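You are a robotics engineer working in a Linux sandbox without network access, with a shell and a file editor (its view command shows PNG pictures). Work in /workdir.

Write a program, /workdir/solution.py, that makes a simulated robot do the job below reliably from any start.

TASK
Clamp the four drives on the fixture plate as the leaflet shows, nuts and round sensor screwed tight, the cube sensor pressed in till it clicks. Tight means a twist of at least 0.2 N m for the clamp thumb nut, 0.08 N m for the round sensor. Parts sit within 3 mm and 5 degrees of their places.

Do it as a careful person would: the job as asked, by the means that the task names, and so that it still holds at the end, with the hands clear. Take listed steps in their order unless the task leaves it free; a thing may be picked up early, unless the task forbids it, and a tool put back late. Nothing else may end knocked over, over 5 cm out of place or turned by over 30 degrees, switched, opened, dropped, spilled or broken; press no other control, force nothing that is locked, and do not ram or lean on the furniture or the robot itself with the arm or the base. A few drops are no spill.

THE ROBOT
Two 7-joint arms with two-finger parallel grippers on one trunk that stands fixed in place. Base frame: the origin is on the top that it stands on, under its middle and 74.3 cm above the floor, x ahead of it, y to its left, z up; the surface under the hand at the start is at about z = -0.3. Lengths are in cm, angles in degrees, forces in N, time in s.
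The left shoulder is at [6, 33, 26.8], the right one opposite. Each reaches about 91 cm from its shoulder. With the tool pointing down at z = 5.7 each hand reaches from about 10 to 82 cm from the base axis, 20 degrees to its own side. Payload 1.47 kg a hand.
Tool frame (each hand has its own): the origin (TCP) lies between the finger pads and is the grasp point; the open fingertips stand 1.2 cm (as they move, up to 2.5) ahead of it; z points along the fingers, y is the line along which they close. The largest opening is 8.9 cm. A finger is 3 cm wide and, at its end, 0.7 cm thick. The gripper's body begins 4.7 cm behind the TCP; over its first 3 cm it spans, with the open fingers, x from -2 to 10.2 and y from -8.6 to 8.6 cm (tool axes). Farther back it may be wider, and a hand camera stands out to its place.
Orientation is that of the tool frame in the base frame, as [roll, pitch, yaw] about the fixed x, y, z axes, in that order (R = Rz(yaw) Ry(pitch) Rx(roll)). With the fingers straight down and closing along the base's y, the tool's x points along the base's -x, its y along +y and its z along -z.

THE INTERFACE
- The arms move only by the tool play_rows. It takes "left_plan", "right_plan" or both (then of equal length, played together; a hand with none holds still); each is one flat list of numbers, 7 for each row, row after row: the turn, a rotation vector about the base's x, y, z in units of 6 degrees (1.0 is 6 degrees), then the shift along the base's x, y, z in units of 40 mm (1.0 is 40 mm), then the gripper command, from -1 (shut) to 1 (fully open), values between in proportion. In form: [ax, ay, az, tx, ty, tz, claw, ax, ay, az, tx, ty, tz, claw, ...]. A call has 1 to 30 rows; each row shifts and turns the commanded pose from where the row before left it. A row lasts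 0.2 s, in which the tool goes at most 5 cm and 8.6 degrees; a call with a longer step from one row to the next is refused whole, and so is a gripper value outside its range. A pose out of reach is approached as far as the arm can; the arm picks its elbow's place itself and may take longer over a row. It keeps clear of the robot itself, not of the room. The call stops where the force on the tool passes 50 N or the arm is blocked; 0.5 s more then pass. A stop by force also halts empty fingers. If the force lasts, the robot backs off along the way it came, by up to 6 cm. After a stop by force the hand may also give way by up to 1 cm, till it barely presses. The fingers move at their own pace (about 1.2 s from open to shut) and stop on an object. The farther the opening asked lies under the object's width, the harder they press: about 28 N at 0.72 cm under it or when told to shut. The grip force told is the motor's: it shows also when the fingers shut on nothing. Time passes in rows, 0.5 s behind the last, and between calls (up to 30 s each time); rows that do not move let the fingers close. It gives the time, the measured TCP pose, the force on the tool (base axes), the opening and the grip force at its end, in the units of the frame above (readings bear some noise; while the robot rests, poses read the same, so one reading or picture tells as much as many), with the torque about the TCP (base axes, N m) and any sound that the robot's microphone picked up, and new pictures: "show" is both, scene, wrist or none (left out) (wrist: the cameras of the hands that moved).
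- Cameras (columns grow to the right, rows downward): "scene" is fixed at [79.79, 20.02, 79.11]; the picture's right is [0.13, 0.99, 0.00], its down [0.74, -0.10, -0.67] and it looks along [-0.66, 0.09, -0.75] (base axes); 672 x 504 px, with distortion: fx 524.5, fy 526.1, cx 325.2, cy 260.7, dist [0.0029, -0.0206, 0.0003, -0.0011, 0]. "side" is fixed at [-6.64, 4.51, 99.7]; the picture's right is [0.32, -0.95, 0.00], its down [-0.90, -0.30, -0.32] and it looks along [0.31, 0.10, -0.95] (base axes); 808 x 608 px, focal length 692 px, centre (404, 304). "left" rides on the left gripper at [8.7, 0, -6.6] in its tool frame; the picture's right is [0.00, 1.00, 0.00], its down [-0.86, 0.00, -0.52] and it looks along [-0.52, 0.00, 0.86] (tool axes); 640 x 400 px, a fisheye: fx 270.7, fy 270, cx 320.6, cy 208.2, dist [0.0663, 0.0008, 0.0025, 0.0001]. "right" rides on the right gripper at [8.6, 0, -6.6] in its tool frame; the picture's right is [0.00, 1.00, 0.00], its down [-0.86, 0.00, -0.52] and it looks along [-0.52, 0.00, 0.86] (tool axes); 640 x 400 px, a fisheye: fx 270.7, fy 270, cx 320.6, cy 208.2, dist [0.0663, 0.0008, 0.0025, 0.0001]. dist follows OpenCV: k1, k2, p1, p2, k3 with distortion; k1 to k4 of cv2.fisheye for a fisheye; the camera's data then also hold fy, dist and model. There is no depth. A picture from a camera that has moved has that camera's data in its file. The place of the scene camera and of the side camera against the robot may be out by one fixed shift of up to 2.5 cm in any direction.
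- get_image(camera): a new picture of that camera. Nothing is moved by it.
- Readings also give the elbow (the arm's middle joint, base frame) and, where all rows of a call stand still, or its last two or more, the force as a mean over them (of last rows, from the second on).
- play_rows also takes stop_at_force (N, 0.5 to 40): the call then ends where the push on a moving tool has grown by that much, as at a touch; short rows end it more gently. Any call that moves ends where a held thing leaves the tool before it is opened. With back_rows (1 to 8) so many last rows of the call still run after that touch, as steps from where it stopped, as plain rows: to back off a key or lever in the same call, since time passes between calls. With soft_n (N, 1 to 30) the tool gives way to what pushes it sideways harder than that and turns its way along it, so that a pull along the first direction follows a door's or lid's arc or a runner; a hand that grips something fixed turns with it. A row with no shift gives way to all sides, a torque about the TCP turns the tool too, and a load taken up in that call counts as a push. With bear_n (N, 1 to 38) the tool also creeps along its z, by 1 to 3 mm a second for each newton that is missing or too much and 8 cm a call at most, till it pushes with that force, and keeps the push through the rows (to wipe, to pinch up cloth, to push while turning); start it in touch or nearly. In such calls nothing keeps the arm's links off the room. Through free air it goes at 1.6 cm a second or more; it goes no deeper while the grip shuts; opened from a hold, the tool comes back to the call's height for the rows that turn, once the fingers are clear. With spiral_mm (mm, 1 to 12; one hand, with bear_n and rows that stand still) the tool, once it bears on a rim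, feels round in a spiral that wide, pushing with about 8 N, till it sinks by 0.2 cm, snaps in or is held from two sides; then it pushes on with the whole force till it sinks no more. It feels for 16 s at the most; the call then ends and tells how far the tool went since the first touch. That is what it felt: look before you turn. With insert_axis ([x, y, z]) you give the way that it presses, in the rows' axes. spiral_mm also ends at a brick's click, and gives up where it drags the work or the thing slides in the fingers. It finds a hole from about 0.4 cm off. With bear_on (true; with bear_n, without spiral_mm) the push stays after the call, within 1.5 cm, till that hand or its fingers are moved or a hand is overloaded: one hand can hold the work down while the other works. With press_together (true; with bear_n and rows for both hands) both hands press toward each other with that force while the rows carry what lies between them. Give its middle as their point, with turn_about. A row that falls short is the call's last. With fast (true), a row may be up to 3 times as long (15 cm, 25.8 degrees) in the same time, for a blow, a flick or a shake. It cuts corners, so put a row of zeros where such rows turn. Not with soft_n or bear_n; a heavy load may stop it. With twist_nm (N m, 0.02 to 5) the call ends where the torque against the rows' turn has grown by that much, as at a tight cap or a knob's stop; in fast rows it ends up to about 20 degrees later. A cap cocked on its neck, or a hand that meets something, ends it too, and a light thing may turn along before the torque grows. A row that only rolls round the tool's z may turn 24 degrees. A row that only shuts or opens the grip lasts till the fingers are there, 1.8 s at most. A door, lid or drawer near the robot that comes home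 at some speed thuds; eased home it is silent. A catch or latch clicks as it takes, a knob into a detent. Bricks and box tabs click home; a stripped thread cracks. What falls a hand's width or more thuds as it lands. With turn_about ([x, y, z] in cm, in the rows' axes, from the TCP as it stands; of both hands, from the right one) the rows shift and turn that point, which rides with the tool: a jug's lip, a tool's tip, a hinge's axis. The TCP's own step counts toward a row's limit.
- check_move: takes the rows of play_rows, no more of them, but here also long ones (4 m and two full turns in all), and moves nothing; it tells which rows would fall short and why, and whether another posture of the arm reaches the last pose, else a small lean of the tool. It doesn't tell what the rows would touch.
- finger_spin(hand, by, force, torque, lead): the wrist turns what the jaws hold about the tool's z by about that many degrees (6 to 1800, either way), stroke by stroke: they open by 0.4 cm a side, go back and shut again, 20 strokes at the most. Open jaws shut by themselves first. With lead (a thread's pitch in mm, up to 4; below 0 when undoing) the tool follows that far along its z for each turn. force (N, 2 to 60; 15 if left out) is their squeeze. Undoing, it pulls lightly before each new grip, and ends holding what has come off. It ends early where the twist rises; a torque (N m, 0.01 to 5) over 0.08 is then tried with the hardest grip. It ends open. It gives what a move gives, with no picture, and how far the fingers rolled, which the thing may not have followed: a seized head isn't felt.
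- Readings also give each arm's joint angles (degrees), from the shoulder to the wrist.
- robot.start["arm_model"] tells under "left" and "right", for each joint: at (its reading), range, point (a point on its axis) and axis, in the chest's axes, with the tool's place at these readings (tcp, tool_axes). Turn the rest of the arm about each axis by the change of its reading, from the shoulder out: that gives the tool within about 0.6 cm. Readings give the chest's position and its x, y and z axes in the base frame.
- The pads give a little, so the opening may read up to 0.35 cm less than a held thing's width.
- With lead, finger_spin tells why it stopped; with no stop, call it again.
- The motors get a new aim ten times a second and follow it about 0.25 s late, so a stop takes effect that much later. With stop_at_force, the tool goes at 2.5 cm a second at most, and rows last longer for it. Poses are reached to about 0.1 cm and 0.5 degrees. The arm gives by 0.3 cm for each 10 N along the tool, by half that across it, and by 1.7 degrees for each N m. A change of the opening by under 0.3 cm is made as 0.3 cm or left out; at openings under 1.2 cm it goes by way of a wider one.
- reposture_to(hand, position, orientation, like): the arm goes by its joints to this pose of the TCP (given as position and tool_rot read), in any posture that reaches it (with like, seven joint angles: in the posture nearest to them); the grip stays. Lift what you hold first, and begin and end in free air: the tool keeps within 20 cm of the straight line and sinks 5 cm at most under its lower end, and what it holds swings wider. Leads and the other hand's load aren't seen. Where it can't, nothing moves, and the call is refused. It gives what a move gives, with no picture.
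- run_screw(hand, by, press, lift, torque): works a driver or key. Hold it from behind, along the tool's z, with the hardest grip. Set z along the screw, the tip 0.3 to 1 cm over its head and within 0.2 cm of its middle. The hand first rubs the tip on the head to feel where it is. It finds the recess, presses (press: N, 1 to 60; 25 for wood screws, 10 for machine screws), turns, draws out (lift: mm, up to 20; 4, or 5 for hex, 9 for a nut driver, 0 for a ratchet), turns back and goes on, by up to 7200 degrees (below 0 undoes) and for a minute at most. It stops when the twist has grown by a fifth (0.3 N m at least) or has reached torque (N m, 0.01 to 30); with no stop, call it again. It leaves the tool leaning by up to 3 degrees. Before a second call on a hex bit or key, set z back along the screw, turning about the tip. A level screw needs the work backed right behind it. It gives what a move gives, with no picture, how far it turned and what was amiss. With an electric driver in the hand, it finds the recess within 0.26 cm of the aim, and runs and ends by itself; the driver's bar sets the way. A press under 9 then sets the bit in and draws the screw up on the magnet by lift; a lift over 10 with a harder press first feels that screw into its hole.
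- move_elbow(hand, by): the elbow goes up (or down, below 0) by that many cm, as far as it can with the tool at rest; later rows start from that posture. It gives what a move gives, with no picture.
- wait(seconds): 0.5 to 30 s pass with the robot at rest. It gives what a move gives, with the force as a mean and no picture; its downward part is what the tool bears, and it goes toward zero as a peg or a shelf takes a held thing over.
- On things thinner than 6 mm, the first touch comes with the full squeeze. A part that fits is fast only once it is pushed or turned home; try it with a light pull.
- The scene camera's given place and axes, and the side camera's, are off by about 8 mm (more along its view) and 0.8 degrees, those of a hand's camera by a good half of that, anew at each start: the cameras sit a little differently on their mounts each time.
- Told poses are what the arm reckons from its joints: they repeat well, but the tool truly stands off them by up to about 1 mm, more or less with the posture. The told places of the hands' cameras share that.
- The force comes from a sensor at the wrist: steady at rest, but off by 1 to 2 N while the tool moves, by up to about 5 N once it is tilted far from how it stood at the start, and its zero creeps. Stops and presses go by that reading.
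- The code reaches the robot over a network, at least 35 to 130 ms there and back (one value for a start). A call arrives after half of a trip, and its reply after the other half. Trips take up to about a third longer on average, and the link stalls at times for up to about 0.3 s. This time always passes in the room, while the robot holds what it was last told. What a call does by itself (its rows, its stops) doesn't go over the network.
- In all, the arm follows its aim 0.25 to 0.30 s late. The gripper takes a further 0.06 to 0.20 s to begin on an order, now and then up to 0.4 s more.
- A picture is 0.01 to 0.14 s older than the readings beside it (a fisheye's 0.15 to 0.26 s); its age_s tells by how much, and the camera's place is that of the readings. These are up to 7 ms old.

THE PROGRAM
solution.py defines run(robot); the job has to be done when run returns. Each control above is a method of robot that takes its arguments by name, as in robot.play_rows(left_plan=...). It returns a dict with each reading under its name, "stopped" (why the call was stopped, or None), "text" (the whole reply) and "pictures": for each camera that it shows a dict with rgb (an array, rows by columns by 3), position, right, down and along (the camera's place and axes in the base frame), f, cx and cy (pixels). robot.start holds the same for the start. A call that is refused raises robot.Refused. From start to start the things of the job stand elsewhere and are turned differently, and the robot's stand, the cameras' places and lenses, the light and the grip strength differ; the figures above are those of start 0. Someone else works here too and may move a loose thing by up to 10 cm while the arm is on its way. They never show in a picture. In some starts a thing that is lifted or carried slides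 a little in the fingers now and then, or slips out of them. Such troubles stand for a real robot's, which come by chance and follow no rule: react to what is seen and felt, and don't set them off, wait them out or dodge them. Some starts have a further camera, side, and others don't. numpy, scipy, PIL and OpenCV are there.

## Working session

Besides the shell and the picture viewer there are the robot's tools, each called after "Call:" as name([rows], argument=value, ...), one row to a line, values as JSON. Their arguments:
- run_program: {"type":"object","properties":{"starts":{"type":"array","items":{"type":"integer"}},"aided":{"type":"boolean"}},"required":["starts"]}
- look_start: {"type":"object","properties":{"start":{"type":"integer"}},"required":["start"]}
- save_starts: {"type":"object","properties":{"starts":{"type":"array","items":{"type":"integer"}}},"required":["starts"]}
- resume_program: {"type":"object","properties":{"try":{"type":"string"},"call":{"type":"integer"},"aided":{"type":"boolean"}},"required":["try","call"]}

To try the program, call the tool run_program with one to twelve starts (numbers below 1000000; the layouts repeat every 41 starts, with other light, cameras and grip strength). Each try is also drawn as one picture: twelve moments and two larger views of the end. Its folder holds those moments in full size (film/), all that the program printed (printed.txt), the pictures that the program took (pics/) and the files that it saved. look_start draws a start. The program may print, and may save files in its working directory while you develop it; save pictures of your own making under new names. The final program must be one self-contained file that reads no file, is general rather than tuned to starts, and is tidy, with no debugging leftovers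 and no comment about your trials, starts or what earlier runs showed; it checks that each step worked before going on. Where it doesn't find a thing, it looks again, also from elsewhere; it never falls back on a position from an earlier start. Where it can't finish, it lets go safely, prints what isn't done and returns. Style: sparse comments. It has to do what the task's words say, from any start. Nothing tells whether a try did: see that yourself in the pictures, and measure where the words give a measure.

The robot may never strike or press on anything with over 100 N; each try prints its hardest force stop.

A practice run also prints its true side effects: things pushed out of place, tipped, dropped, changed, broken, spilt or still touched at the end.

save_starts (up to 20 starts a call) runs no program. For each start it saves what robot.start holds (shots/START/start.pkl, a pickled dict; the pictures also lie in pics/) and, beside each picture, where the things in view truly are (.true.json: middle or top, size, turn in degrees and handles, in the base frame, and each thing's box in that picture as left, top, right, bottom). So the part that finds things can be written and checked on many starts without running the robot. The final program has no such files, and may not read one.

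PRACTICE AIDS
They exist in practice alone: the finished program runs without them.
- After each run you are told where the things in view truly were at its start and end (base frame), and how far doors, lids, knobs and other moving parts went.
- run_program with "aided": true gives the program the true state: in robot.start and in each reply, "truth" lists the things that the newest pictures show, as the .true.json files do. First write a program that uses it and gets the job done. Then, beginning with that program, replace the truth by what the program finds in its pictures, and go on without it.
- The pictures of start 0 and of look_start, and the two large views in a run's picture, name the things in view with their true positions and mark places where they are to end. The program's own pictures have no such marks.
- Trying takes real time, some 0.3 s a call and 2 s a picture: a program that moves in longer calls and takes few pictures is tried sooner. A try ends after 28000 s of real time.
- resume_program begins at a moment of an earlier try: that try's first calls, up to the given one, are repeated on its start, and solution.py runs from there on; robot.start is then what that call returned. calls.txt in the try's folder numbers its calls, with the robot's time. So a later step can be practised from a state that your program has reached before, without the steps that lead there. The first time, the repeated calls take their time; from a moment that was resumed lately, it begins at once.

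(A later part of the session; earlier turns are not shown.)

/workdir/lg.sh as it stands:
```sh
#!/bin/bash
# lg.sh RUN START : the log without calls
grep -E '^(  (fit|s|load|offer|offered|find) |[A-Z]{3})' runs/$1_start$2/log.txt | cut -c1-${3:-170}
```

```bash
cd /workdir && ./lg.sh 025 8 | cut -c1-260 | head -120
```

```text
  find fixture plate True ([0.94, 0.6, 0.59], [0.55, 0.56, 0.1, 0.1, 0.14, 0.14, 0.12, 0.12, 0.09, 0.09]) s0.57 3s
  find rack True ([0.32, 0.23, 0.22], [0.59, 0.04, 0.18, 0.02, 0.18, 0.02, 0.04, 0.02]) s0.60 3s
  find board True ([0.84, 0.56, 0.45], [0.76, 0.45, 0.07, 0.08, 0.07, 0.16, 0.17, 0.04, 0.03]) s0.64 2s
  find clamp bar True ([0.91, 0.53, 0.48], [0.53, 0.1, 0.13, 0.11, 0.05]) s0.55 2s
  find first comb True ([0.84, 0.76, 0.53], [0.4, 0.58, 0.56, 0.41, 0.21, 0.07]) s0.57 3s
  find second comb True ([0.76, 0.53, 0.52], [0.56, 0.41, 0.21, 0.07]) s0.56 3s
  find round sensor True ([0.78, 0.68, 0.63], [0.67, 0.25, 0.6, 0.2, 0.13, 0.1, 0.11]) s0.63 2s
  find first thumb nut True ([0.92, 0.91, 0.84], [0.81, 0.55]) s0.68 1s
  find second thumb nut True ([0.84, 0.26, 0.21], [0.55]) s0.54 0s
  find cube sensor True ([0.79, 0.78, 0.77], [0.23, 0.24, 0.12, 0.3, 0.17]) s0.44 1s
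SURVEY level -0.29 cpu 22
  s fixture plate [23.05 15.87  5.34] off[ 0.05 -0.03  0.04] yaw-0.0 tilt0.0/0
  s round sensor [43.91  2.38  0.71] off[-0.09 -0.12  0.11] yaw7.6 tilt91.2/93
  s first comb [37.48  6.92  1.21] off[-0.02 -0.08  0.01] yaw-0.0 tilt0.0/0
  s second comb [45.74 14.22  1.21] off[-0.06 -0.08  0.01] yaw-0.4 tilt0.0/0
  s red drive [27.22 31.21  3.81] off[0.02 0.01 0.01] yaw0.3 tilt0.0/0
  s yellow drive [27.74 36.38  3.81] off[ 0.04 -0.02  0.01] yaw0.3 tilt0.0/0
  s blue drive [26.97 28.62  3.81] off[ 0.07 -0.08  0.01] yaw0.3 tilt0.0/0
  s green drive [27.48 33.8   3.81] off[ 0.08 -0.    0.01] yaw0.3 tilt0.0/0
  s first sleeve [35.17 -4.27  3.97] off[-0.03 -0.07 -0.03] yaw0.1 tilt0.0/0
  s second sleeve [34.99 -9.87  3.97] off[-0.01 -0.07 -0.03] yaw0.1 tilt0.0/0
  s clamp bar [40.43 23.96  0.51] off[ 0.03 -0.04  0.01] yaw0.0 tilt0.0/0
  s first thumb nut [22.92 -5.39  1.27] off[ 0.02 -0.09 -0.03] yaw3.1 tilt0.0/0
  s second thumb nut [8.38 4.42 0.67] off[-0.02  0.02 -0.03] yaw9.6 tilt0.0/0
  s cube sensor [28.14  1.8   0.5 ] off[ 0.04 -0.   -0.  ] yaw5.6 tilt90.0/90
  s rack [27.35 32.5   0.91] -
  s board [28.88 -6.87  0.01] off[-0.02 -0.07  0.01] yaw0.1 tilt0.0/0
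STEP round sensor call 38 t 51.2
PLAN round sensor sweep 45 ('left', 'cost 0.0', 'open 2.76', 'bench', array([ 43.2 , -12.85,   0.52])) 2s
  fit v11 round sensor 1 0.25 e0.71 p0.96 s0.69 n43 moved [ 0.19  0.1  -0.02] off[ 0.11 -0.02  0.09] yaw7.8 tilt91.4/93
  fit v12 round sensor 1 0.25 e0.65 p0.95 s0.62 n66 moved [ 0.05  0.04 -0.02] off[0.16 0.02 0.07] yaw7.4 tilt93.2/93
  fit v12 round sensor 2 0.08 e0.66 p0.96 s0.63 n109 moved [-0.03 -0.01  0.03] off[0.12 0.01 0.1 ] yaw7.3 tilt93.7/93
  load v13 close e0.54 n71 wide e0.55  by [-0.1   0.04 -0.01] 0.2 off[ 0.14 -0.    0.14] yaw-0.9 tilt90.4/90
  load v14 close e0.51 n72 wide e0.52  by [ 0.03  0.   -0.  ] 0.1 off[ 0.22 -0.08  0.21] yaw-2.8 tilt90.0/89
  offer [ 43.16 -14.42   2.44]
  offered [ 0.11 -0.14  0.26]
  fit v15 round sensor 1 0.1 e0.70 p0.97 s0.68 n64 moved [ 0.01 -0.09  0.24] off[0.21 0.01 0.16] yaw6.4 tilt94.6/93
PLAN round sensor sweep 45 ('right', 'cost 0.0', 'open 3.06', 'bench', array([ 49.2 , -15.6 ,  -0.29])) 1s
  fit v16 round sensor 1 0.25 e0.64 p0.94 s0.60 n55 moved [-0.14 -0.07 -0.06] off[ 0.06 -0.05  0.1 ] yaw7.4 tilt92.8/93
  fit v17 round sensor 1 0.25 e0.56 p0.87 s0.48 n70 moved [ 0.02 -0.15  0.  ] off[ 0.08 -0.2   0.1 ] yaw6.5 tilt91.9/93
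  fit v17 round sensor 2 0.08 e0.58 p0.92 s0.53 n124 moved [-0.    0.19 -0.08] off[ 0.07 -0.01  0.03] yaw6.7 tilt92.3/93
  load v18 close e0.41 n54 wide e0.41  by [0.05 0.01 0.  ] 0.1 off[-0.1  -0.01  0.07] yaw-68.0 tilt0.2/1
  load v19 close e0.40 n52 wide e0.40  by [-0.   -0.01 -0.06] 0.2 off[-0.07 -0.04  0.19] yaw-68.0 tilt0.0/1
  offer [ 47.22 -16.75   2.38]
  offered [0.04 0.01 0.15]
  fit v20 round sensor 1 0.1 e0.32 p0.43 s0.14 n47 moved [ 0.07  0.04 -0.04] off[-0.03 -0.06 -0.08] yaw-66.5 tilt1.0/0
PLAN round sensor sweep 45 ('left', 'cost 0.0', 'open 2.80', 'seat', array([18.14, 23.47,  2.11])) 1s
  fit v21 round sensor 1 0.25 e0.48 p0.76 s0.37 n36 moved [0.26 0.09 0.  ] off[ 0.23  0.03 -0.04] yaw-65.4 tilt0.0/0
  fit v22 round sensor 1 0.25 e0.56 p0.84 s0.47 n60 moved [0.05 0.12 0.  ] off[ 0.28  0.15 -0.04] yaw-59.2 tilt0.0/0
  fit v22 round sensor 2 0.08 e0.49 p0.79 s0.39 n96 moved [-0.01 -0.01  0.  ] off[ 0.28  0.14 -0.04] yaw-59.6 tilt0.0/0
  fit v23 fixture plate 1 0.2 e0.55 p0.99 s0.54 n452 moved [-0.29 -0.06 -0.01] off[-0.24 -0.09  0.03] yaw0.1 tilt0.0/0
  load v23 close e0.54 n61 wide e0.54  by [0.08 0.07 0.  ] 0.1 off[-0.22  0.03 -0.13] yaw-58.3 tilt0.1/1
  load v24 close e0.20 n61 wide e0.20  by [0. 0. 0.] 0.0 off[-0.27  0.04 -0.15] yaw-57.8 tilt0.1/1
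  fit v24 fixture plate 2 0.12 e0.50 p0.98 s0.49 n1013 moved [ 0.04  0.05 -0.  ] off[-0.2  -0.04  0.03] yaw0.2 tilt0.0/0
  offer [17.9  23.35  5.46]
  offered [-0.08  0.06  0.21]
  fit v25 fixture plate 1 0.15 e0.48 p0.99 s0.48 n501 moved [-0.03  0.21 -0.01] off[-0.23 -0.04  0.03] yaw0.1 tilt0.0/0
  fit v25 round sensor 1 0.1 e0.63 p0.93 s0.58 n51 moved [0.09 0.12 0.19] off[-0.25 -0.25  0.15] yaw-55.8 tilt1.2/0
DONE round sensor [0.19 0.   0.  ]
STEP first comb call 159 t 405.9
PLAN first comb sweep 0 ('left', 'cost 2.1', 'open 3.20', 'seat', array([24.64, 20.48,  1.01])) 1s
  fit v26 first comb 1 0.25 e0.67 p1.00 s0.66 n135 moved [-0.05 -0.06 -0.  ] off[-0.06 -0.14  0.01] yaw0.1 tilt0.0/0
  fit v27 first comb 1 0.25 e0.03 p0.05 s0.00 n197 moved [-0.61  0.46 -0.  ] off[3.43 2.32 0.01] yaw-0.8 tilt0.0/0
TROUBLE the first comb is no longer where it was
LOCATE first comb
  fit v31 first comb 4 0.25 e0.09 p0.22 s0.02 n536 moved [-0.74  0.3   0.52] off[3.29 2.16 0.53] yaw-0.6 tilt4.4/0
  fit v31 first comb 4 0.25 e0.09 p0.21 s0.02 n539 moved [-0.78  0.26  0.53] off[3.3  2.18 0.54] yaw-0.5 tilt4.0/0
  fit v31 first comb 4 0.25 e0.32 p0.96 s0.31 n299 moved [-0.24  0.2  -1.37] off[-9.   15.68 -0.05] yaw89.7 tilt3.8/0
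  fit v31 first comb 4 0.25 e0.28 p0.95 s0.27 n325 moved [-0.13 -0.48 -0.6 ] off[-8.89 15.01  1.01] yaw87.2 tilt1.5/0
  fit v31 second comb 4 0.25 e0.49 p0.92 s0.45 n539 moved [ 0.06 -0.01  0.01] off[ 0.   -0.09  0.02] yaw-0.2 tilt0.0/0
  fit v31 first sleeve 4 0.25 e0.50 p0.57 s0.29 n117 moved [0.03 0.08 0.  ] off[-0.01  0.01 -0.03] yaw1.2 tilt0.0/0
  fit v31 cube sensor 4 0.25 e0.43 p0.73 s0.31 n92 moved [0.07 0.04 0.  ] off[ 0.11  0.04 -0.  ] yaw85.3 tilt90.0/90
  find first comb True ([0.82, 0.76, 0.74], [0.18, 0.17, 0.53, 0.33, 0.54, 0.46, 0.09, 0.09, 0.13, 0.14, 0.07, 0.13, 0.13, 0.04, 0.02, 0.12, 0.12, 0.03, 0.03, 0.12, 0.13,
LOCATED first comb [33.41  4.96  1.34] off[ 0.01 -0.04  0.14] yaw-0.2 tilt179.8/0
PLAN first comb sweep 0 ('right', 'cost 0.0', 'open 3.20', 'bench', array([37.2 ,  7.5 ,  5.01])) 3s
  fit v32 first comb 1 0.25 e0.85 p0.99 s0.85 n66 moved [-0.08 -0.04 -0.01] off[-0.06 -0.08  0.13] yaw-0.3 tilt179.8/0
  fit v33 first comb 1 0.25 e0.58 p0.99 s0.57 n113 moved [0.06 0.17 0.01] off[-0.01  0.08  0.02] yaw-0.5 tilt180.0/0
  fit v33 first comb 2 0.08 e0.67 p0.99 s0.67 n180 moved [ 0.   -0.    0.01] off[-0.01  0.08  0.02] yaw-0.5 tilt180.0/0
  load v34 close e0.66 n68 wide e0.70 SLID by [ 0.03  0.02 -0.05] 0.5 off[ 0.04  0.03 -0.05] yaw-25.3 tilt89.4/90
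  load v35 close e0.68 n67 wide e0.67  by [-0.01 -0.04  0.  ] 0.3 off[-0.04  0.03 -0.04] yaw-3.5 tilt90.4/90
  offer [37.18  7.57  4.55]
  offered [-0.03  0.04 -0.04]
  fit v36 first comb 1 0.1 e0.73 p0.98 s0.71 n58 moved [-0.04  0.06  0.01] off[0.06 0.06 0.02] yaw56.3 tilt89.7/90
PLAN first comb sweep 0 ('right', 'cost 0.0', 'open 3.20', 'bench', array([42.  ,  3.6 , -0.29])) 1s
  fit v37 first comb 1 0.25 e0.31 p0.98 s0.30 n134 moved [-0.01 -0.02  0.  ] off[0.06 0.04 0.01] yaw56.6 tilt90.0/90
TROUBLE the first comb is no longer where it was
LOCATE first comb
  fit v41 first comb 4 0.25 e0.52 p0.97 s0.50 n332 moved [-0.01 -0.04  0.07] off[0.05 0.01 0.08] yaw-66.3 tilt90.0/90
  fit v41 first comb 4 0.25 e0.52 p0.97 s0.50 n332 moved [-0.01 -0.04  0.07] off[0.05 0.01 0.08] yaw-66.3 tilt90.0/90
  fit v41 first comb 4 0.25 e0.31 p0.96 s0.30 n306 moved [-0.25  0.18 -1.35] off[-12.71  14.67  -3.84] yaw84.6 tilt3.7/90
  fit v41 first comb 4 0.25 e0.23 p0.86 s0.20 n329 moved [-0.05  0.09 -0.98] off[-12.51  14.57  -3.17] yaw83.8 tilt2.7/90
  fit v41 second comb 4 0.25 e0.57 p0.95 s0.54 n542 moved [-0.07  0.09  0.01] off[-0.06  0.    0.02] yaw-0.2 tilt0.0/0
  fit v41 first sleeve 4 0.25 e0.65 p0.79 s0.51 n146 moved [-0.02 -0.03  0.  ] off[-0.02 -0.01 -0.02] yaw1.1 tilt0.0/0
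  fit v41 cube sensor 4 0.25 e0.58 p0.81 s0.47 n94 moved [-0.05  0.02  0.  ] off[ 0.06  0.07 -0.  ] yaw74.3 tilt90.0/90
  fit v41 board 4 0.25 e0.73 p0.96 s0.70 n420 moved [ 0.03  0.06 -0.01] off[ 0.01 -0.02  0.  ] yaw0.1 tilt0.0/0
LOCATED first comb [37.15  6.01  5.08] off[0.05 0.01 0.08] yaw-66.4 tilt90.0/90
PLAN first comb sweep 0 ('left', 'cost 0.0', 'open 3.20', 'bench', array([37.2 ,  6.  , -0.29])) 1s
  fit v42 first comb 1 0.25 e0.30 p0.99 s0.30 n133 moved [0.   0.15 0.01] off[0.05 0.16 0.09] yaw2.8 tilt89.8/90
TROUBLE the first comb is no longer where it was
LOCATE first comb
  fit v46 first comb 4 0.25 e0.50 p0.97 s0.48 n325 moved [ 0.07 -0.04  0.1 ] off[ 0.12 -0.03  0.17] yaw28.2 tilt89.6/90
  fit v46 first comb 4 0.25 e0.50 p0.97 s0.48 n325 moved [ 0.07 -0.04  0.1 ] off[ 0.12 -0.03  0.17] yaw28.2 tilt89.6/90
  fit v46 first comb 4 0.25 e0.31 p0.95 s0.30 n323 moved [-0.15 -0.62 -0.22] off[-12.61  13.86  -2.7 ] yaw83.1 tilt0.5/90
  fit v46 first comb 4 0.25 e0.31 p0.95 s0.30 n322 moved [-0.15 -0.62 -0.52] off[-12.61  13.86  -2.7 ] yaw83.1 tilt0.5/90
  fit v46 second comb 4 0.25 e0.48 p0.94 s0.45 n529 moved [ 0.11 -0.06  0.01] off[ 0.05 -0.06  0.03] yaw-0.1 tilt0.0/0
  fit v46 first sleeve 4 0.25 e0.46 p0.71 s0.33 n140 moved [ 0.08 -0.03  0.  ] off[ 0.06 -0.04 -0.02] yaw2.4 tilt0.0/0
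  fit v46 cube sensor 4 0.25 e0.44 p0.69 s0.30 n93 moved [ 0.05 -0.09  0.  ] off[ 0.12 -0.02 -0.  ] yaw5.4 tilt90.0/90
  fit v46 board 4 0.25 e0.64 p0.95 s0.61 n412 moved [ 0.09 -0.03  0.01] off[ 0.1  -0.04  0.02] yaw0.2 tilt0.0/0
LOCATED first comb [37.22  5.97  5.17] off[ 0.12 -0.03  0.17] yaw28.2 tilt89.6/90
PLAN first comb sweep 0 ('right', 'cost 0.0', 'open 3.20', 'bench', array([42.  ,  3.6 , -0.29])) 1s
  fit v47 first comb 1 0.25 e0.31 p0.97 s0.30 n133 moved [-0.09  0.06 -0.1 ] off[0.03 0.03 0.07] yaw-42.9 tilt90.0/90
TROUBLE the first comb is no longer where it was
LOCATE first comb
  fit v51 first comb 4 0.25 e0.50 p0.97 s0.48 n332 moved [-0.07  0.03 -0.1 ] off[ 0.04 -0.    0.07] yaw72.7 tilt89.9/90
  fit v51 first comb 4 0.25 e0.50 p0.97 s0.48 n332 moved [-0.07  0.03 -0.1 ] off[ 0.04 -0.    0.07] yaw72.7 tilt89.9/90
  fit v51 first comb 4 0.25 e0.31 p0.95 s0.30 n305 moved [-0.15  0.14 -1.38] off[-12.61  14.63  -3.87] yaw84.7 tilt3.9/90
  fit v51 first comb 4 0.25 e0.23 p0.86 s0.20 n324 moved [-0.05  0.09 -1.01] off[-12.51  14.57  -3.2 ] yaw83.7 tilt2.4/90
  fit v51 second comb 4 0.25 e0.56 p0.95 s0.53 n542 moved [-0.12  0.06  0.01] off[-0.08 -0.    0.02] yaw-0.2 tilt0.0/0
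  fit v51 first sleeve 4 0.25 e0.64 p0.77 s0.49 n148 moved [-0.07  0.03  0.  ] off[-0.02 -0.01 -0.02] yaw3.7 tilt0.0/0
  fit v51 second sleeve 4 0.25 e0.64 p0.80 s0.51 n126 moved [ 0.01  0.09 -0.  ] off[-0.01  0.02 -0.03] yaw1.0 tilt0.0/0
```

```bash
cd /workdir && cat src/m_looking.py src/h_finding.py
```

```text
from k_grasps import *  #dev


# ---------------------------------------------------------------- the leaflet's steps

FASTENED = ("round", "nut", "cube")


class Step:
    """A part, its seat on another part, the ways round that it fits, and how far over the seat it meets its guide."""

    def __init__(self, part, base, seat, ways, entry):
        self.part, self.base, self.entry = part, base, entry
        self.seats = [seat @ turn(Z, way) for way in ways]
        self.fastened = part.kind not in FASTENED
        self.done, self.hunches, self.sweep = False, [], 0

    def misfit(self):
        """How far the part is beside its seat, over it, and turned from it."""
        places = [inv(self.base.pose @ seat) @ self.part.pose for seat in self.seats]
        angle = tilt_of(places[0]) if self.part.shape.is_round else min(gap(np.eye(4), T)[1] for T in places)
        return norm(places[0][:2, 3]), places[0][2, 3], angle

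    def sits(self, height=0.3):
        aside, over, angle = self.misfit()
        return aside < 0.3 and -0.4 < over < (0.5 if self.part.kind == "cube" and self.fastened else height) and angle < 5


def leaflet_steps(plate):
    bar, bar_seat = Part("bar", "clamp bar"), SLEEVE_SEAT + SLEEVE_LENGTH
    pairs = (("first", -1), ("second", 1))
    return [
        Step(Part("round", "round sensor"), plate, shift(*BOSS, BOSS_TOP), range(0, 360, 10), BOSS_STUD_TOP - BOSS_TOP),
        *(Step(Part("comb", f"{nth} comb"), plate, flat(0, side * POCKET_Y, POCKET_FLOOR, 90 + 90 * side), [0], RIM_TOP - POCKET_FLOOR)
          for nth, side in pairs),
        *(Step(Part(colour, f"{colour} drive"), plate, shift(x, 0, POCKET_FLOOR + SLOT_FLOOR), [0], 3 - SLOT_FLOOR)
          for colour, x in zip(DRIVES, SLOTS)),
        *(Step(Part("sleeve", f"{nth} sleeve"), plate, shift(side * STUD_X, 0, SLEEVE_SEAT), ANY_WAY, STUD_TOP - SLEEVE_SEAT)
          for nth, side in pairs),
        Step(bar, plate, shift(z=bar_seat), (0, 180), STUD_TOP - bar_seat),
        *(Step(Part("nut", f"{nth} thumb nut"), plate, shift(side * STUD_X, 0, bar_seat + BAR_THICKNESS), ANY_WAY,
               STUD_TOP - bar_seat - BAR_THICKNESS) for nth, side in pairs),
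        Step(Part("cube", "cube sensor"), bar, shift(z=BAR_THICKNESS), (0, 90, 180, 270), CLIP_TOP - BAR_THICKNESS),
    ]


# ---------------------------------------------------------------- keeping track of the parts

# Where each camera goes for the first look round: x, y, z, heading, lean.
SURVEY = {
    "right": [(26, -12, 36, 10, 12), (26, -4, 36, -70, 14), (45, -8, 36, 180, 5), (34, 12, 34, 120, 8), (22, 2, 34, 60, 14)],
    "left": [(28, 60, 38, 10, 12), (33, 44, 38, -85, 14), (46, 40, 38, 180, 5), (44, 16, 36, 160, 5), (32, 16, 36, 80, 14),
             (24, 8, 36, -10, 12)],
}


def camera_pose(x, y, z, heading, lean):
    return flat(x, y, z, heading) @ DOWN @ turn(Y, lean) @ shift(-8.6, 0, 6.5)


class Scout:
    """Finds the parts, and finds them again when they are not where they were."""

    def __init__(self, world, hands, plate, steps):
        self.world, self.hands, self.plate, self.steps = world, hands, plate, steps

    def tour(self):
        views = []
        for name, stations in SURVEY.items():
            hand = next(hand for hand in self.hands if hand.name == name)
            for station in stations:
                with contextlib.suppress(NoWay):
                    hand.travel([camera_pose(*station)])
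                    views.append(self.open_look(hand))
        return views

    @staticmethod
    def open_look(hand):
        if not hand.load and hand.asked < FULL_OPENING:
            hand.grip(FULL_OPENING)
        return hand.look()

    def circle(self, point, count=4):
        """Views of a place from several sides."""
        def stations(hand):
            found = []
            for heading in range(-180, 180, 45):
                out = turn(Z, heading)[:2, 0]
                poses = (camera_pose(*(point[:2] - radius * out), self.world.level + 27, heading, 6) for radius in (15, 10, 4))
                poses = (raised(T, self.world, hand.load, hand.held) for T in poses)
                found += itertools.islice((T for T in poses if hand.postures([T])[1].min(initial=np.inf) < 8), 1)
            return hand, found

        loaded = [hand for hand in self.hands if hand.load]
        hand, poses = max(map(stations, loaded or self.hands), key=lambda option: min(len(option[1]), 6))
        poses = [poses[i] for i in sorted({i * len(poses) // count for i in range(count * bool(poses))})]
        views = []
        while poses:
            nearest = int(np.argmin([np.abs(hand.postures([T])[0][0] - hand.joints).max() for T in poses]))
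            with contextlib.suppress(NoWay):
                hand.travel([poses.pop(nearest)])
                views.append(self.open_look(hand))
        return views

    def survey(self):
        world, views = self.world, self.tour()
        calibrate(views)
        outline_bench(Census(views, world))
        end = GRID[world.bench, 1].max()
        if end > 55:
            views += self.circle(np.array([28, end - 13]))
        census = Census(views, world)
        outline_bench(census)
        if not census.find(self.plate, [Z], [0.0]):
            self.locate(self.plate)
        census = Census(views, world)
        for kind, stock in STOCK.items():
            full, holder = Part(f"full {kind}", kind), Part(kind, kind)
            world.parts.append(holder)
            if census.find(full, [Z], [0.0]):
                holder.lay(full.pose)
                for item, place in stock:
                    next(p for p in world.parts if p.kind == item and p.pose is None).lay(full.pose @ place)
        for part in sorted(world.parts, key=lambda p: -p.shape.half.max()):
            if part.pose is None and not census.find(part, LOOKS[part.kind][2][:1], [0.0, BOARD_TOP]):
                census.find(part, LOOKS[part.kind][2], FLOORS)
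        map_bench(census)

    def fit(self, part, views, T, aside, up=0.0):
        size, up = part.shape.half.max(), max(up, 0.005 if is_level(T) else 0.08)
        tilt = min(4.0, 30 * up / size)
        others = self.world.around(part) + [view.load for view in views[-1:] if view.load]
        spread = leeway(aside, up, tilt, min(8.0, 50 * aside / size))
        return Fit(best_views(views, part.shape, T, others, 4), part.shape, T, spread, others)

    def follow(self, part, views, aside, up=0.0):
        """Refines a resting part's pose; tells whether the views show it there."""
        fit = self.fit(part, views, part.pose, aside, up)
        if fit.evidence < 6 or not confirms(part, fit):
            return False
        self.move(part, fit.pose)
        return True

    def move(self, part, T):
        """Notes a new pose; what is built on the plate goes along with it."""
        T = self.world.settled(part, T)
        if part is self.plate:
            for step in self.steps:
                if step.done:
                    step.part.lay(T @ inv(part.pose) @ step.part.pose)
        part.lay(T)

    def review(self, sought, views, near, hunches):
        """Checks the loose parts round a place, and searches the views for those that are gone."""
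        world, built, gone = self.world, [step.part for step in self.steps if step.done], {}
        for part in world.parts:
            if part is sought or part not in built and part.pose is not None and (near is None or norm((part.centre - near)[:2]) < 16):
                poses = [T for T in [part.pose] + (hunches if part is sought else []) if T is not None]
                best = max((self.fit(part, views, T, 0.25, 0.3 * (part is sought)) for T in poses),
                           key=lambda fit: likeness(part, fit), default=None)
                if best and best.evidence > 15 and confirms(part, best):
                    self.move(part, best.pose)
                elif part is sought or best.evidence > 40:
                    gone[part], part.pose = part.pose, None
        census = Census(views, world)
        for part, old in sorted(gone.items(), key=lambda item: -item[0].shape.half.max()):
            found = census.find(part, LOOKS[part.kind][2], FLOORS, None if near is None else part.last_seen)
            if part is self.plate and old is not None:
                new, part.pose = part.pose, old
                self.move(part, new if found else old)
            gone[part] = found
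        if gone.get(sought, True) and sought is not self.plate:
            sought.lay(settle_double(views, sought, sought.pose, world.around(sought)).pose)
        return gone.get(sought, True)

    def locate(self, part, hunches=()):
        """Looks for a part round where it was last seen, then all over the bench."""
        near = part.last_seen
        if near is not None:
            views = self.circle(near)
            if len(views) > 1 and self.review(part, views, near, list(hunches)):
                return
        if any(hand.load for hand in self.hands) or not self.review(part, self.tour(), None, list(hunches)):
            raise Trouble(f"the {part.name} is not to be seen")

    def sight_load(self, hand, view):
        """Refines how the held part sits between the pads, where its weight can make it slide."""
        shape, T, axes = hand.load.shape, view.tool @ hand.held, view.tool[:3, :3]
        close = Fit([view], shape, T, leeway((0.06, 0.03), 0.01, (0.1, 0.4), 0.2, axes))
        spread = leeway((0.06, 0.01), 0.06, (0.1, 1.5), 0.1, axes)
        wide = Fit([view], shape, pose(0.2 * axes @ hand.sag) @ close.pose, np.c_[spread, np.r_[0.3 * axes @ hand.sag, 0, 0, 0]])
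        slid = wide.edges > close.edges + 0.03 and wide.total > close.total
        best = wide if slid else close
        if best.edges < 0.4:
            best = Fit([view], shape, T, leeway((0.35, 0.02), 0.35, (0.2, 7), 0.2, axes))
        if best.edges > 0.4:
            hand.held = inv(view.tool) @ best.pose
        self.note = close, wide, slid  #dev
from g_motion import *  #dev


# ---------------------------------------------------------------- finding things

LAYER = 0.6
# Each kind's telling paint, the least score of a true fit, and the sides that can face up, the usual one first.
LOOKS = {
    "plate": ("pale", 0.35, [Z]),
    "board": ("dark", 0.45, [Z]),
    "rack": ("dark", 0.35, [Z]),
    "full board": ("dark", 0.4, [Z]),
    "full rack": ("blue", 0.25, [Z]),
    "comb": ("cream", 0.35, [Z, Y, -Y, -Z, X, -X]),
    "bar": ("pale", 0.36, [Z, -Z, Y, X]),
    "sleeve": ("black", 0.2, [Z, X]),
    "nut": ("brass", 0.35, [Z, -Z, X]),
    "round": ("maroon", 0.3, [unit((0, 1, -0.05)), Z]),
    "cube": ("purple", 0.3, [X, Z]),
    **{colour: ("brass" if colour == "yellow" else colour, 0.25, [Z, X, -X, Y, -Y]) for colour in DRIVES},
}
# Turns after which a part looks nearly the same.
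DOUBLES = {
    "round": [turn(Y, 180)],
    "cube": [turn(X, 90), turn(X, 180), turn(X, 270), turn(Y, 90), turn(Y, 270)],
    **dict.fromkeys(("plate", "full board", "full rack", "comb") + DRIVES, [turn(Z, 180)]),
}


def likeness(part, fit):
    """1 or more where a fit shows the part; the round sensor shows little of itself from above."""
    return fit.score / LOOKS[part.kind][1] * (2.7 if part.kind == "round" and tilt_of(fit.pose) < 20 else 1)


def confirms(part, fit):
    """Where a part is expected, clear edges make up for colours dulled by shade or glare."""
    if part.kind == "plate":
        return fit.edges > 0.45 or fit.edges > 0.3 and fit.paint > 0.45
    return likeness(part, fit) > (0.5 if fit.edges > 0.4 else 1)


def resting(shape, up):
    """The shape's pose with this side up, over the origin and touching z = 0."""
    T = pose(R=Rotation.align_vectors([Z], [up])[0].as_matrix()) @ pose(-shape.centre)
    return shift(z=-apply(T, shape.corners)[:, 2].min()) @ T


def on_grid(level):
    return np.dstack([GRID, np.full(GRID.shape[:2], level)])


class Census:
    """For points over the bench, the share of some views in which they show each paint."""

    def __init__(self, views, world):
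        self.views, self.world, self.level = views, world, world.level
        self.sights, self.shares = {}, {}

    def sight(self, layer):
        if layer not in self.sights:
            P, self.sights[layer] = on_grid(self.level + layer * LAYER), []
            for view in self.views:
                pixels = view.project(P)
                weight = view.lookup(view.open_area, pixels) * view.frames(pixels) * np.minimum(40 / norm(P - view.eye), 1.3) ** 3
                self.sights[layer].append((np.float32(pixels), np.float32(weight)))
        return self.sights[layer]

    def share(self, paint, layer):
        if (paint, layer) not in self.shares:
            sights = self.sight(layer)
            shown = sum(view.lookup(view.masks[paint], pixels) * weight for view, (pixels, weight) in zip(self.views, sights))
            self.shares[paint, layer] = shown / (sum(weight for _, weight in sights) + 0.3)
        return self.shares[paint, layer]

    def guesses(self, part, up, base, area, count):
        """The poses, with this side up at this height, at which the colours suit a part best."""
        shape, paint, rng = part.shape, LOOKS[part.kind][0], np.random.default_rng(0)
        T = shift(z=base) @ resting(shape, up)
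        P, N, colours = apply(T, shape.skin), shape.skin_normals @ T[:3, :3].T, shape.skin_paints
        upper = (N[:, 2] > 0.5) | (P[:, 2] > max(base + 3, P[:, 2].max() - 1.5))
        inside = [(P[i], colours[i]) for i in rng.permutation(np.flatnonzero(upper & np.isin(colours, list(self.views[0].masks))))[:70]]
        top = P[colours == paint, 2].max()
        ring = (P + 0.8 * N)[(np.abs(N[:, 2]) < 0.5) & (P[:, 2] <= top)]
        if part.kind == "round" and up[2] > 0.5:
            # Slanted views show an upright band in front of the foot of its axis.
            inside, top = [((base + z) * Z, colour) for z, colour in ((0, paint), (LAYER, paint), (3, "olive"))], base
        ring = ring[body_distance(apply(inv(T), ring) - shape.centre, shape.half, shape.is_round) > 0.5]
        ring = rng.permutation(ring) * [1, 1, 0] + top * Z
        side = np.round(np.arctan2(*(ring[:, :2] / np.abs(ring[:, :2]).max(0)).T) / (np.pi / 2)) % 4

        likely = ndimage.maximum_filter(self.share(paint, round(top / LAYER)), 4 * int(shape.half.max()) + 3)
        cells = np.argwhere(area & (likely > min(0.35, 0.6 * likely[area].max(initial=0))))
        yaws = np.arange(0, 360, 7.5 if np.ptp(P[:, :2]) > 5 else 22.5)

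        def shown(point, its_paint):
            padded = np.pad(self.share(its_paint, round(point[2] / LAYER)), 40)
            steps, stride = np.round((spin(2, np.radians(yaws)) @ point)[:, :2] / CELL).astype(int), [padded.shape[1], 1]
            return padded.ravel()[((cells + 40) @ stride)[:, None] + steps @ stride]

        beside = [np.mean([shown(p, paint) for p in ring[side == k][:12]], 0) for k in set(side)]
        scores = sum(shown(*probe) for probe in inside) / len(inside) - 0.4 * (np.mean(beside, 0) + np.max(beside, 0))
        found = []
        while len(found) < count and scores.max(initial=0) > 0.08:
            i, k = np.unravel_index(scores.argmax(), scores.shape)
            found.append((scores[i, k], flat(*GRID[tuple(cells[i])], self.level, yaws[k]) @ T))
            alike = (np.abs(wrap(yaws - yaws[k], 180)) < 35) | (shape.is_round and abs(up[2]) > 0.5)
            scores[np.ix_(norm(cells - cells[i]) * CELL < max(1.5, 0.5 * shape.half.max()), alike)] = 0
        return found

    def find(self, part, ups, bases, near=None):
        """Looks for a part on the given sides and heights; sets its pose and tells whether it was found."""
        world, shape, others = self.world, part.shape, self.world.around(part)
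        P = on_grid(self.level + 1)
        area = ndimage.binary_dilation(world.bench if world.bare is None else world.bare > 0, iterations=3)
        area &= world.robot_distance(P) > 0
        if near is not None:
            area &= norm(GRID - near[:2]) < 18
        guesses = []
        for up, base in itertools.product(ups, bases):
            free, P = area.copy(), on_grid(self.level + base)[area]
            if not (up[2] > 0.5 and base == HOLDER_FLOORS.get(part.kind)):
                middle = apply(resting(shape, up), shape.centre)
                free[area] = ((world.part_distance(P + middle, [part]) > shape.half.min() - 0.7)
                              & (world.part_distance(P, [part]) < (0.7 if base else np.inf)))
            for twin, _ in others:
                if twin.kind == part.kind:
                    free &= norm(GRID - twin.centre[:2]) > 1.5
            guesses += self.guesses(part, up, base, free, 2 if base else 5)
        guesses.sort(key=lambda guess: -guess[0])
        size = shape.half.max()
        spread = leeway(0.3, 0.3, 8 / size, min(10, 20 / size))
        poses = [T for score, T in guesses[:6 if len(ups) == 1 else 24] if score > 0.35 * guesses[0][0]]
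        if part.kind != "cube":
            poses = [double for T in poses for double in doubles(part, T)]
        fits = [Fit(best_views(self.views, shape, T, others, 4), shape, T, spread, others) for T in poses]
        fits = [f for f in fits if f.evidence > 15 and world.supports(part, f.pose)]
        self.note = [round(float(g[0]), 2) for g in guesses[:3]], [round(float(f.score), 2) for f in fits], None  #dev
        if not fits:
            return False
        best = max(fits, key=lambda fit: likeness(part, fit))
        best = settle_double(best_views(self.views, shape, best.pose, others, 7), part, best.pose, others)
        self.note = *self.note[:2], best  #dev
        if likeness(part, best) < 1 or not world.supports(part, best.pose):
            return False
        if part.kind == "plate" and world.clutter is None:
            world.level = best.pose[2, 3]
        part.lay(world.settled(part, best.pose))
        return True


def best_views(views, shape, T, others, count):
    P = apply(T, shape.skin[::len(shape.skin) // 40])
    worth = [view.sees(P, others).mean() / norm(view.eye - P.mean(0)) ** 2 for view in views]
    return [views[i] for i in np.argsort(worth)[::-1][:count]]


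def pin_tint(views, shape, T, others):
    """How brassy the pictures are where a sensor in this pose has its pin."""
    pin, tints = np.array([[0, 0, 2 * shape.half[2] - 0.25]]), []
    for view in views:
        if view.sees(apply(T, pin), others)[0] and not shape.solids[0].hides(pin, apply(inv(T), view.eye))[0]:
            r, g, b = np.log(view.lookup(view.image, view.project(apply(T, pin[0]))) + 8)
            tints.append((r + g) / 2 - b + 0.2)
    return np.sum(tints) / (len(tints) + 0.5)


def doubles(part, T):
    pivot = part.shape.solids[0].centre if part.kind == "cube" else part.shape.centre
    return [T] + [T @ about(pivot, double) for double in DOUBLES.get(part.kind, [])]


def settle_double(views, part, T, others):
    """The fit at the right one of the poses in which a part looks nearly the same."""
    shape = part.shape
    spread = leeway(0.12, 0.12, 4 / shape.half.max(), 4 / shape.half.max())

    def merit(A):
        if part.kind == "cube":
            return pin_tint(views, shape, A, others)
        if part.kind == "plate":
            return Fit(views, BOSS_SHAPE, A, leeway(0.05, 0.05, 0.1, 0.1), others).edges
        return Fit(views, shape, A, spread, others).total

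    settle_double.note = sorted(round(merit(A), 2) for A in doubles(part, T))[::-1][:2]  #dev
    return Fit(views, shape, max(doubles(part, T), key=merit), spread, others)


def bench_seen(census):
    """The cells that show the bench or a known part on it."""
    world = census.world
    shown = ndimage.binary_opening(census.share("bench", 0) > 0.22, iterations=2)
    patches, _ = ndimage.label(shown | (world.part_distance(on_grid(world.level + 0.3)) < 0.8))
    sure = ndimage.binary_erosion(census.share("bench", 0) > 0.7, iterations=4)
    return np.isin(patches, patches[sure])


def outline_bench(census):
    seen = bench_seen(census)
    outline = cv2.convexHull(np.int32(np.argwhere(seen)[:, ::-1]))
    bench = census.world.bench = cv2.fillConvexPoly(np.zeros(seen.shape, np.uint8), outline, 1) > 0
    census.world.inland = (ndimage.distance_transform_edt(bench) - ndimage.distance_transform_edt(~bench)) * CELL


def map_bench(census):
    """Notes where the leaflets and unknown things stand, and where the bench is bare."""
    world, seen = census.world, bench_seen(census)
    far = GRID[..., 0] > LEAFLET_NEAREST
    behind = far & (np.cumsum(seen[::-1], 0)[::-1] == 0) & (GRID[..., 1] < GRID[seen & far, 1].max())
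    behind = ndimage.binary_opening(behind, np.ones((1, 15)))
    world.leaflets = ndimage.distance_transform_edt(~behind, (CELL * np.cos(LEAFLET_LEAN), CELL)) - CELL / 2
    strange = world.bench & ~seen & (world.leaflets > 1) & (world.robot_distance(on_grid(world.level)) > 1)
    strange = ndimage.binary_opening(strange, np.ones((9, 9)))
    world.clutter = ndimage.distance_transform_edt(~strange) * CELL - CELL / 2
    world.bare = ndimage.distance_transform_edt(np.pad(world.bench & ~strange & ~behind, 1))[1:-1, 1:-1] * CELL
```

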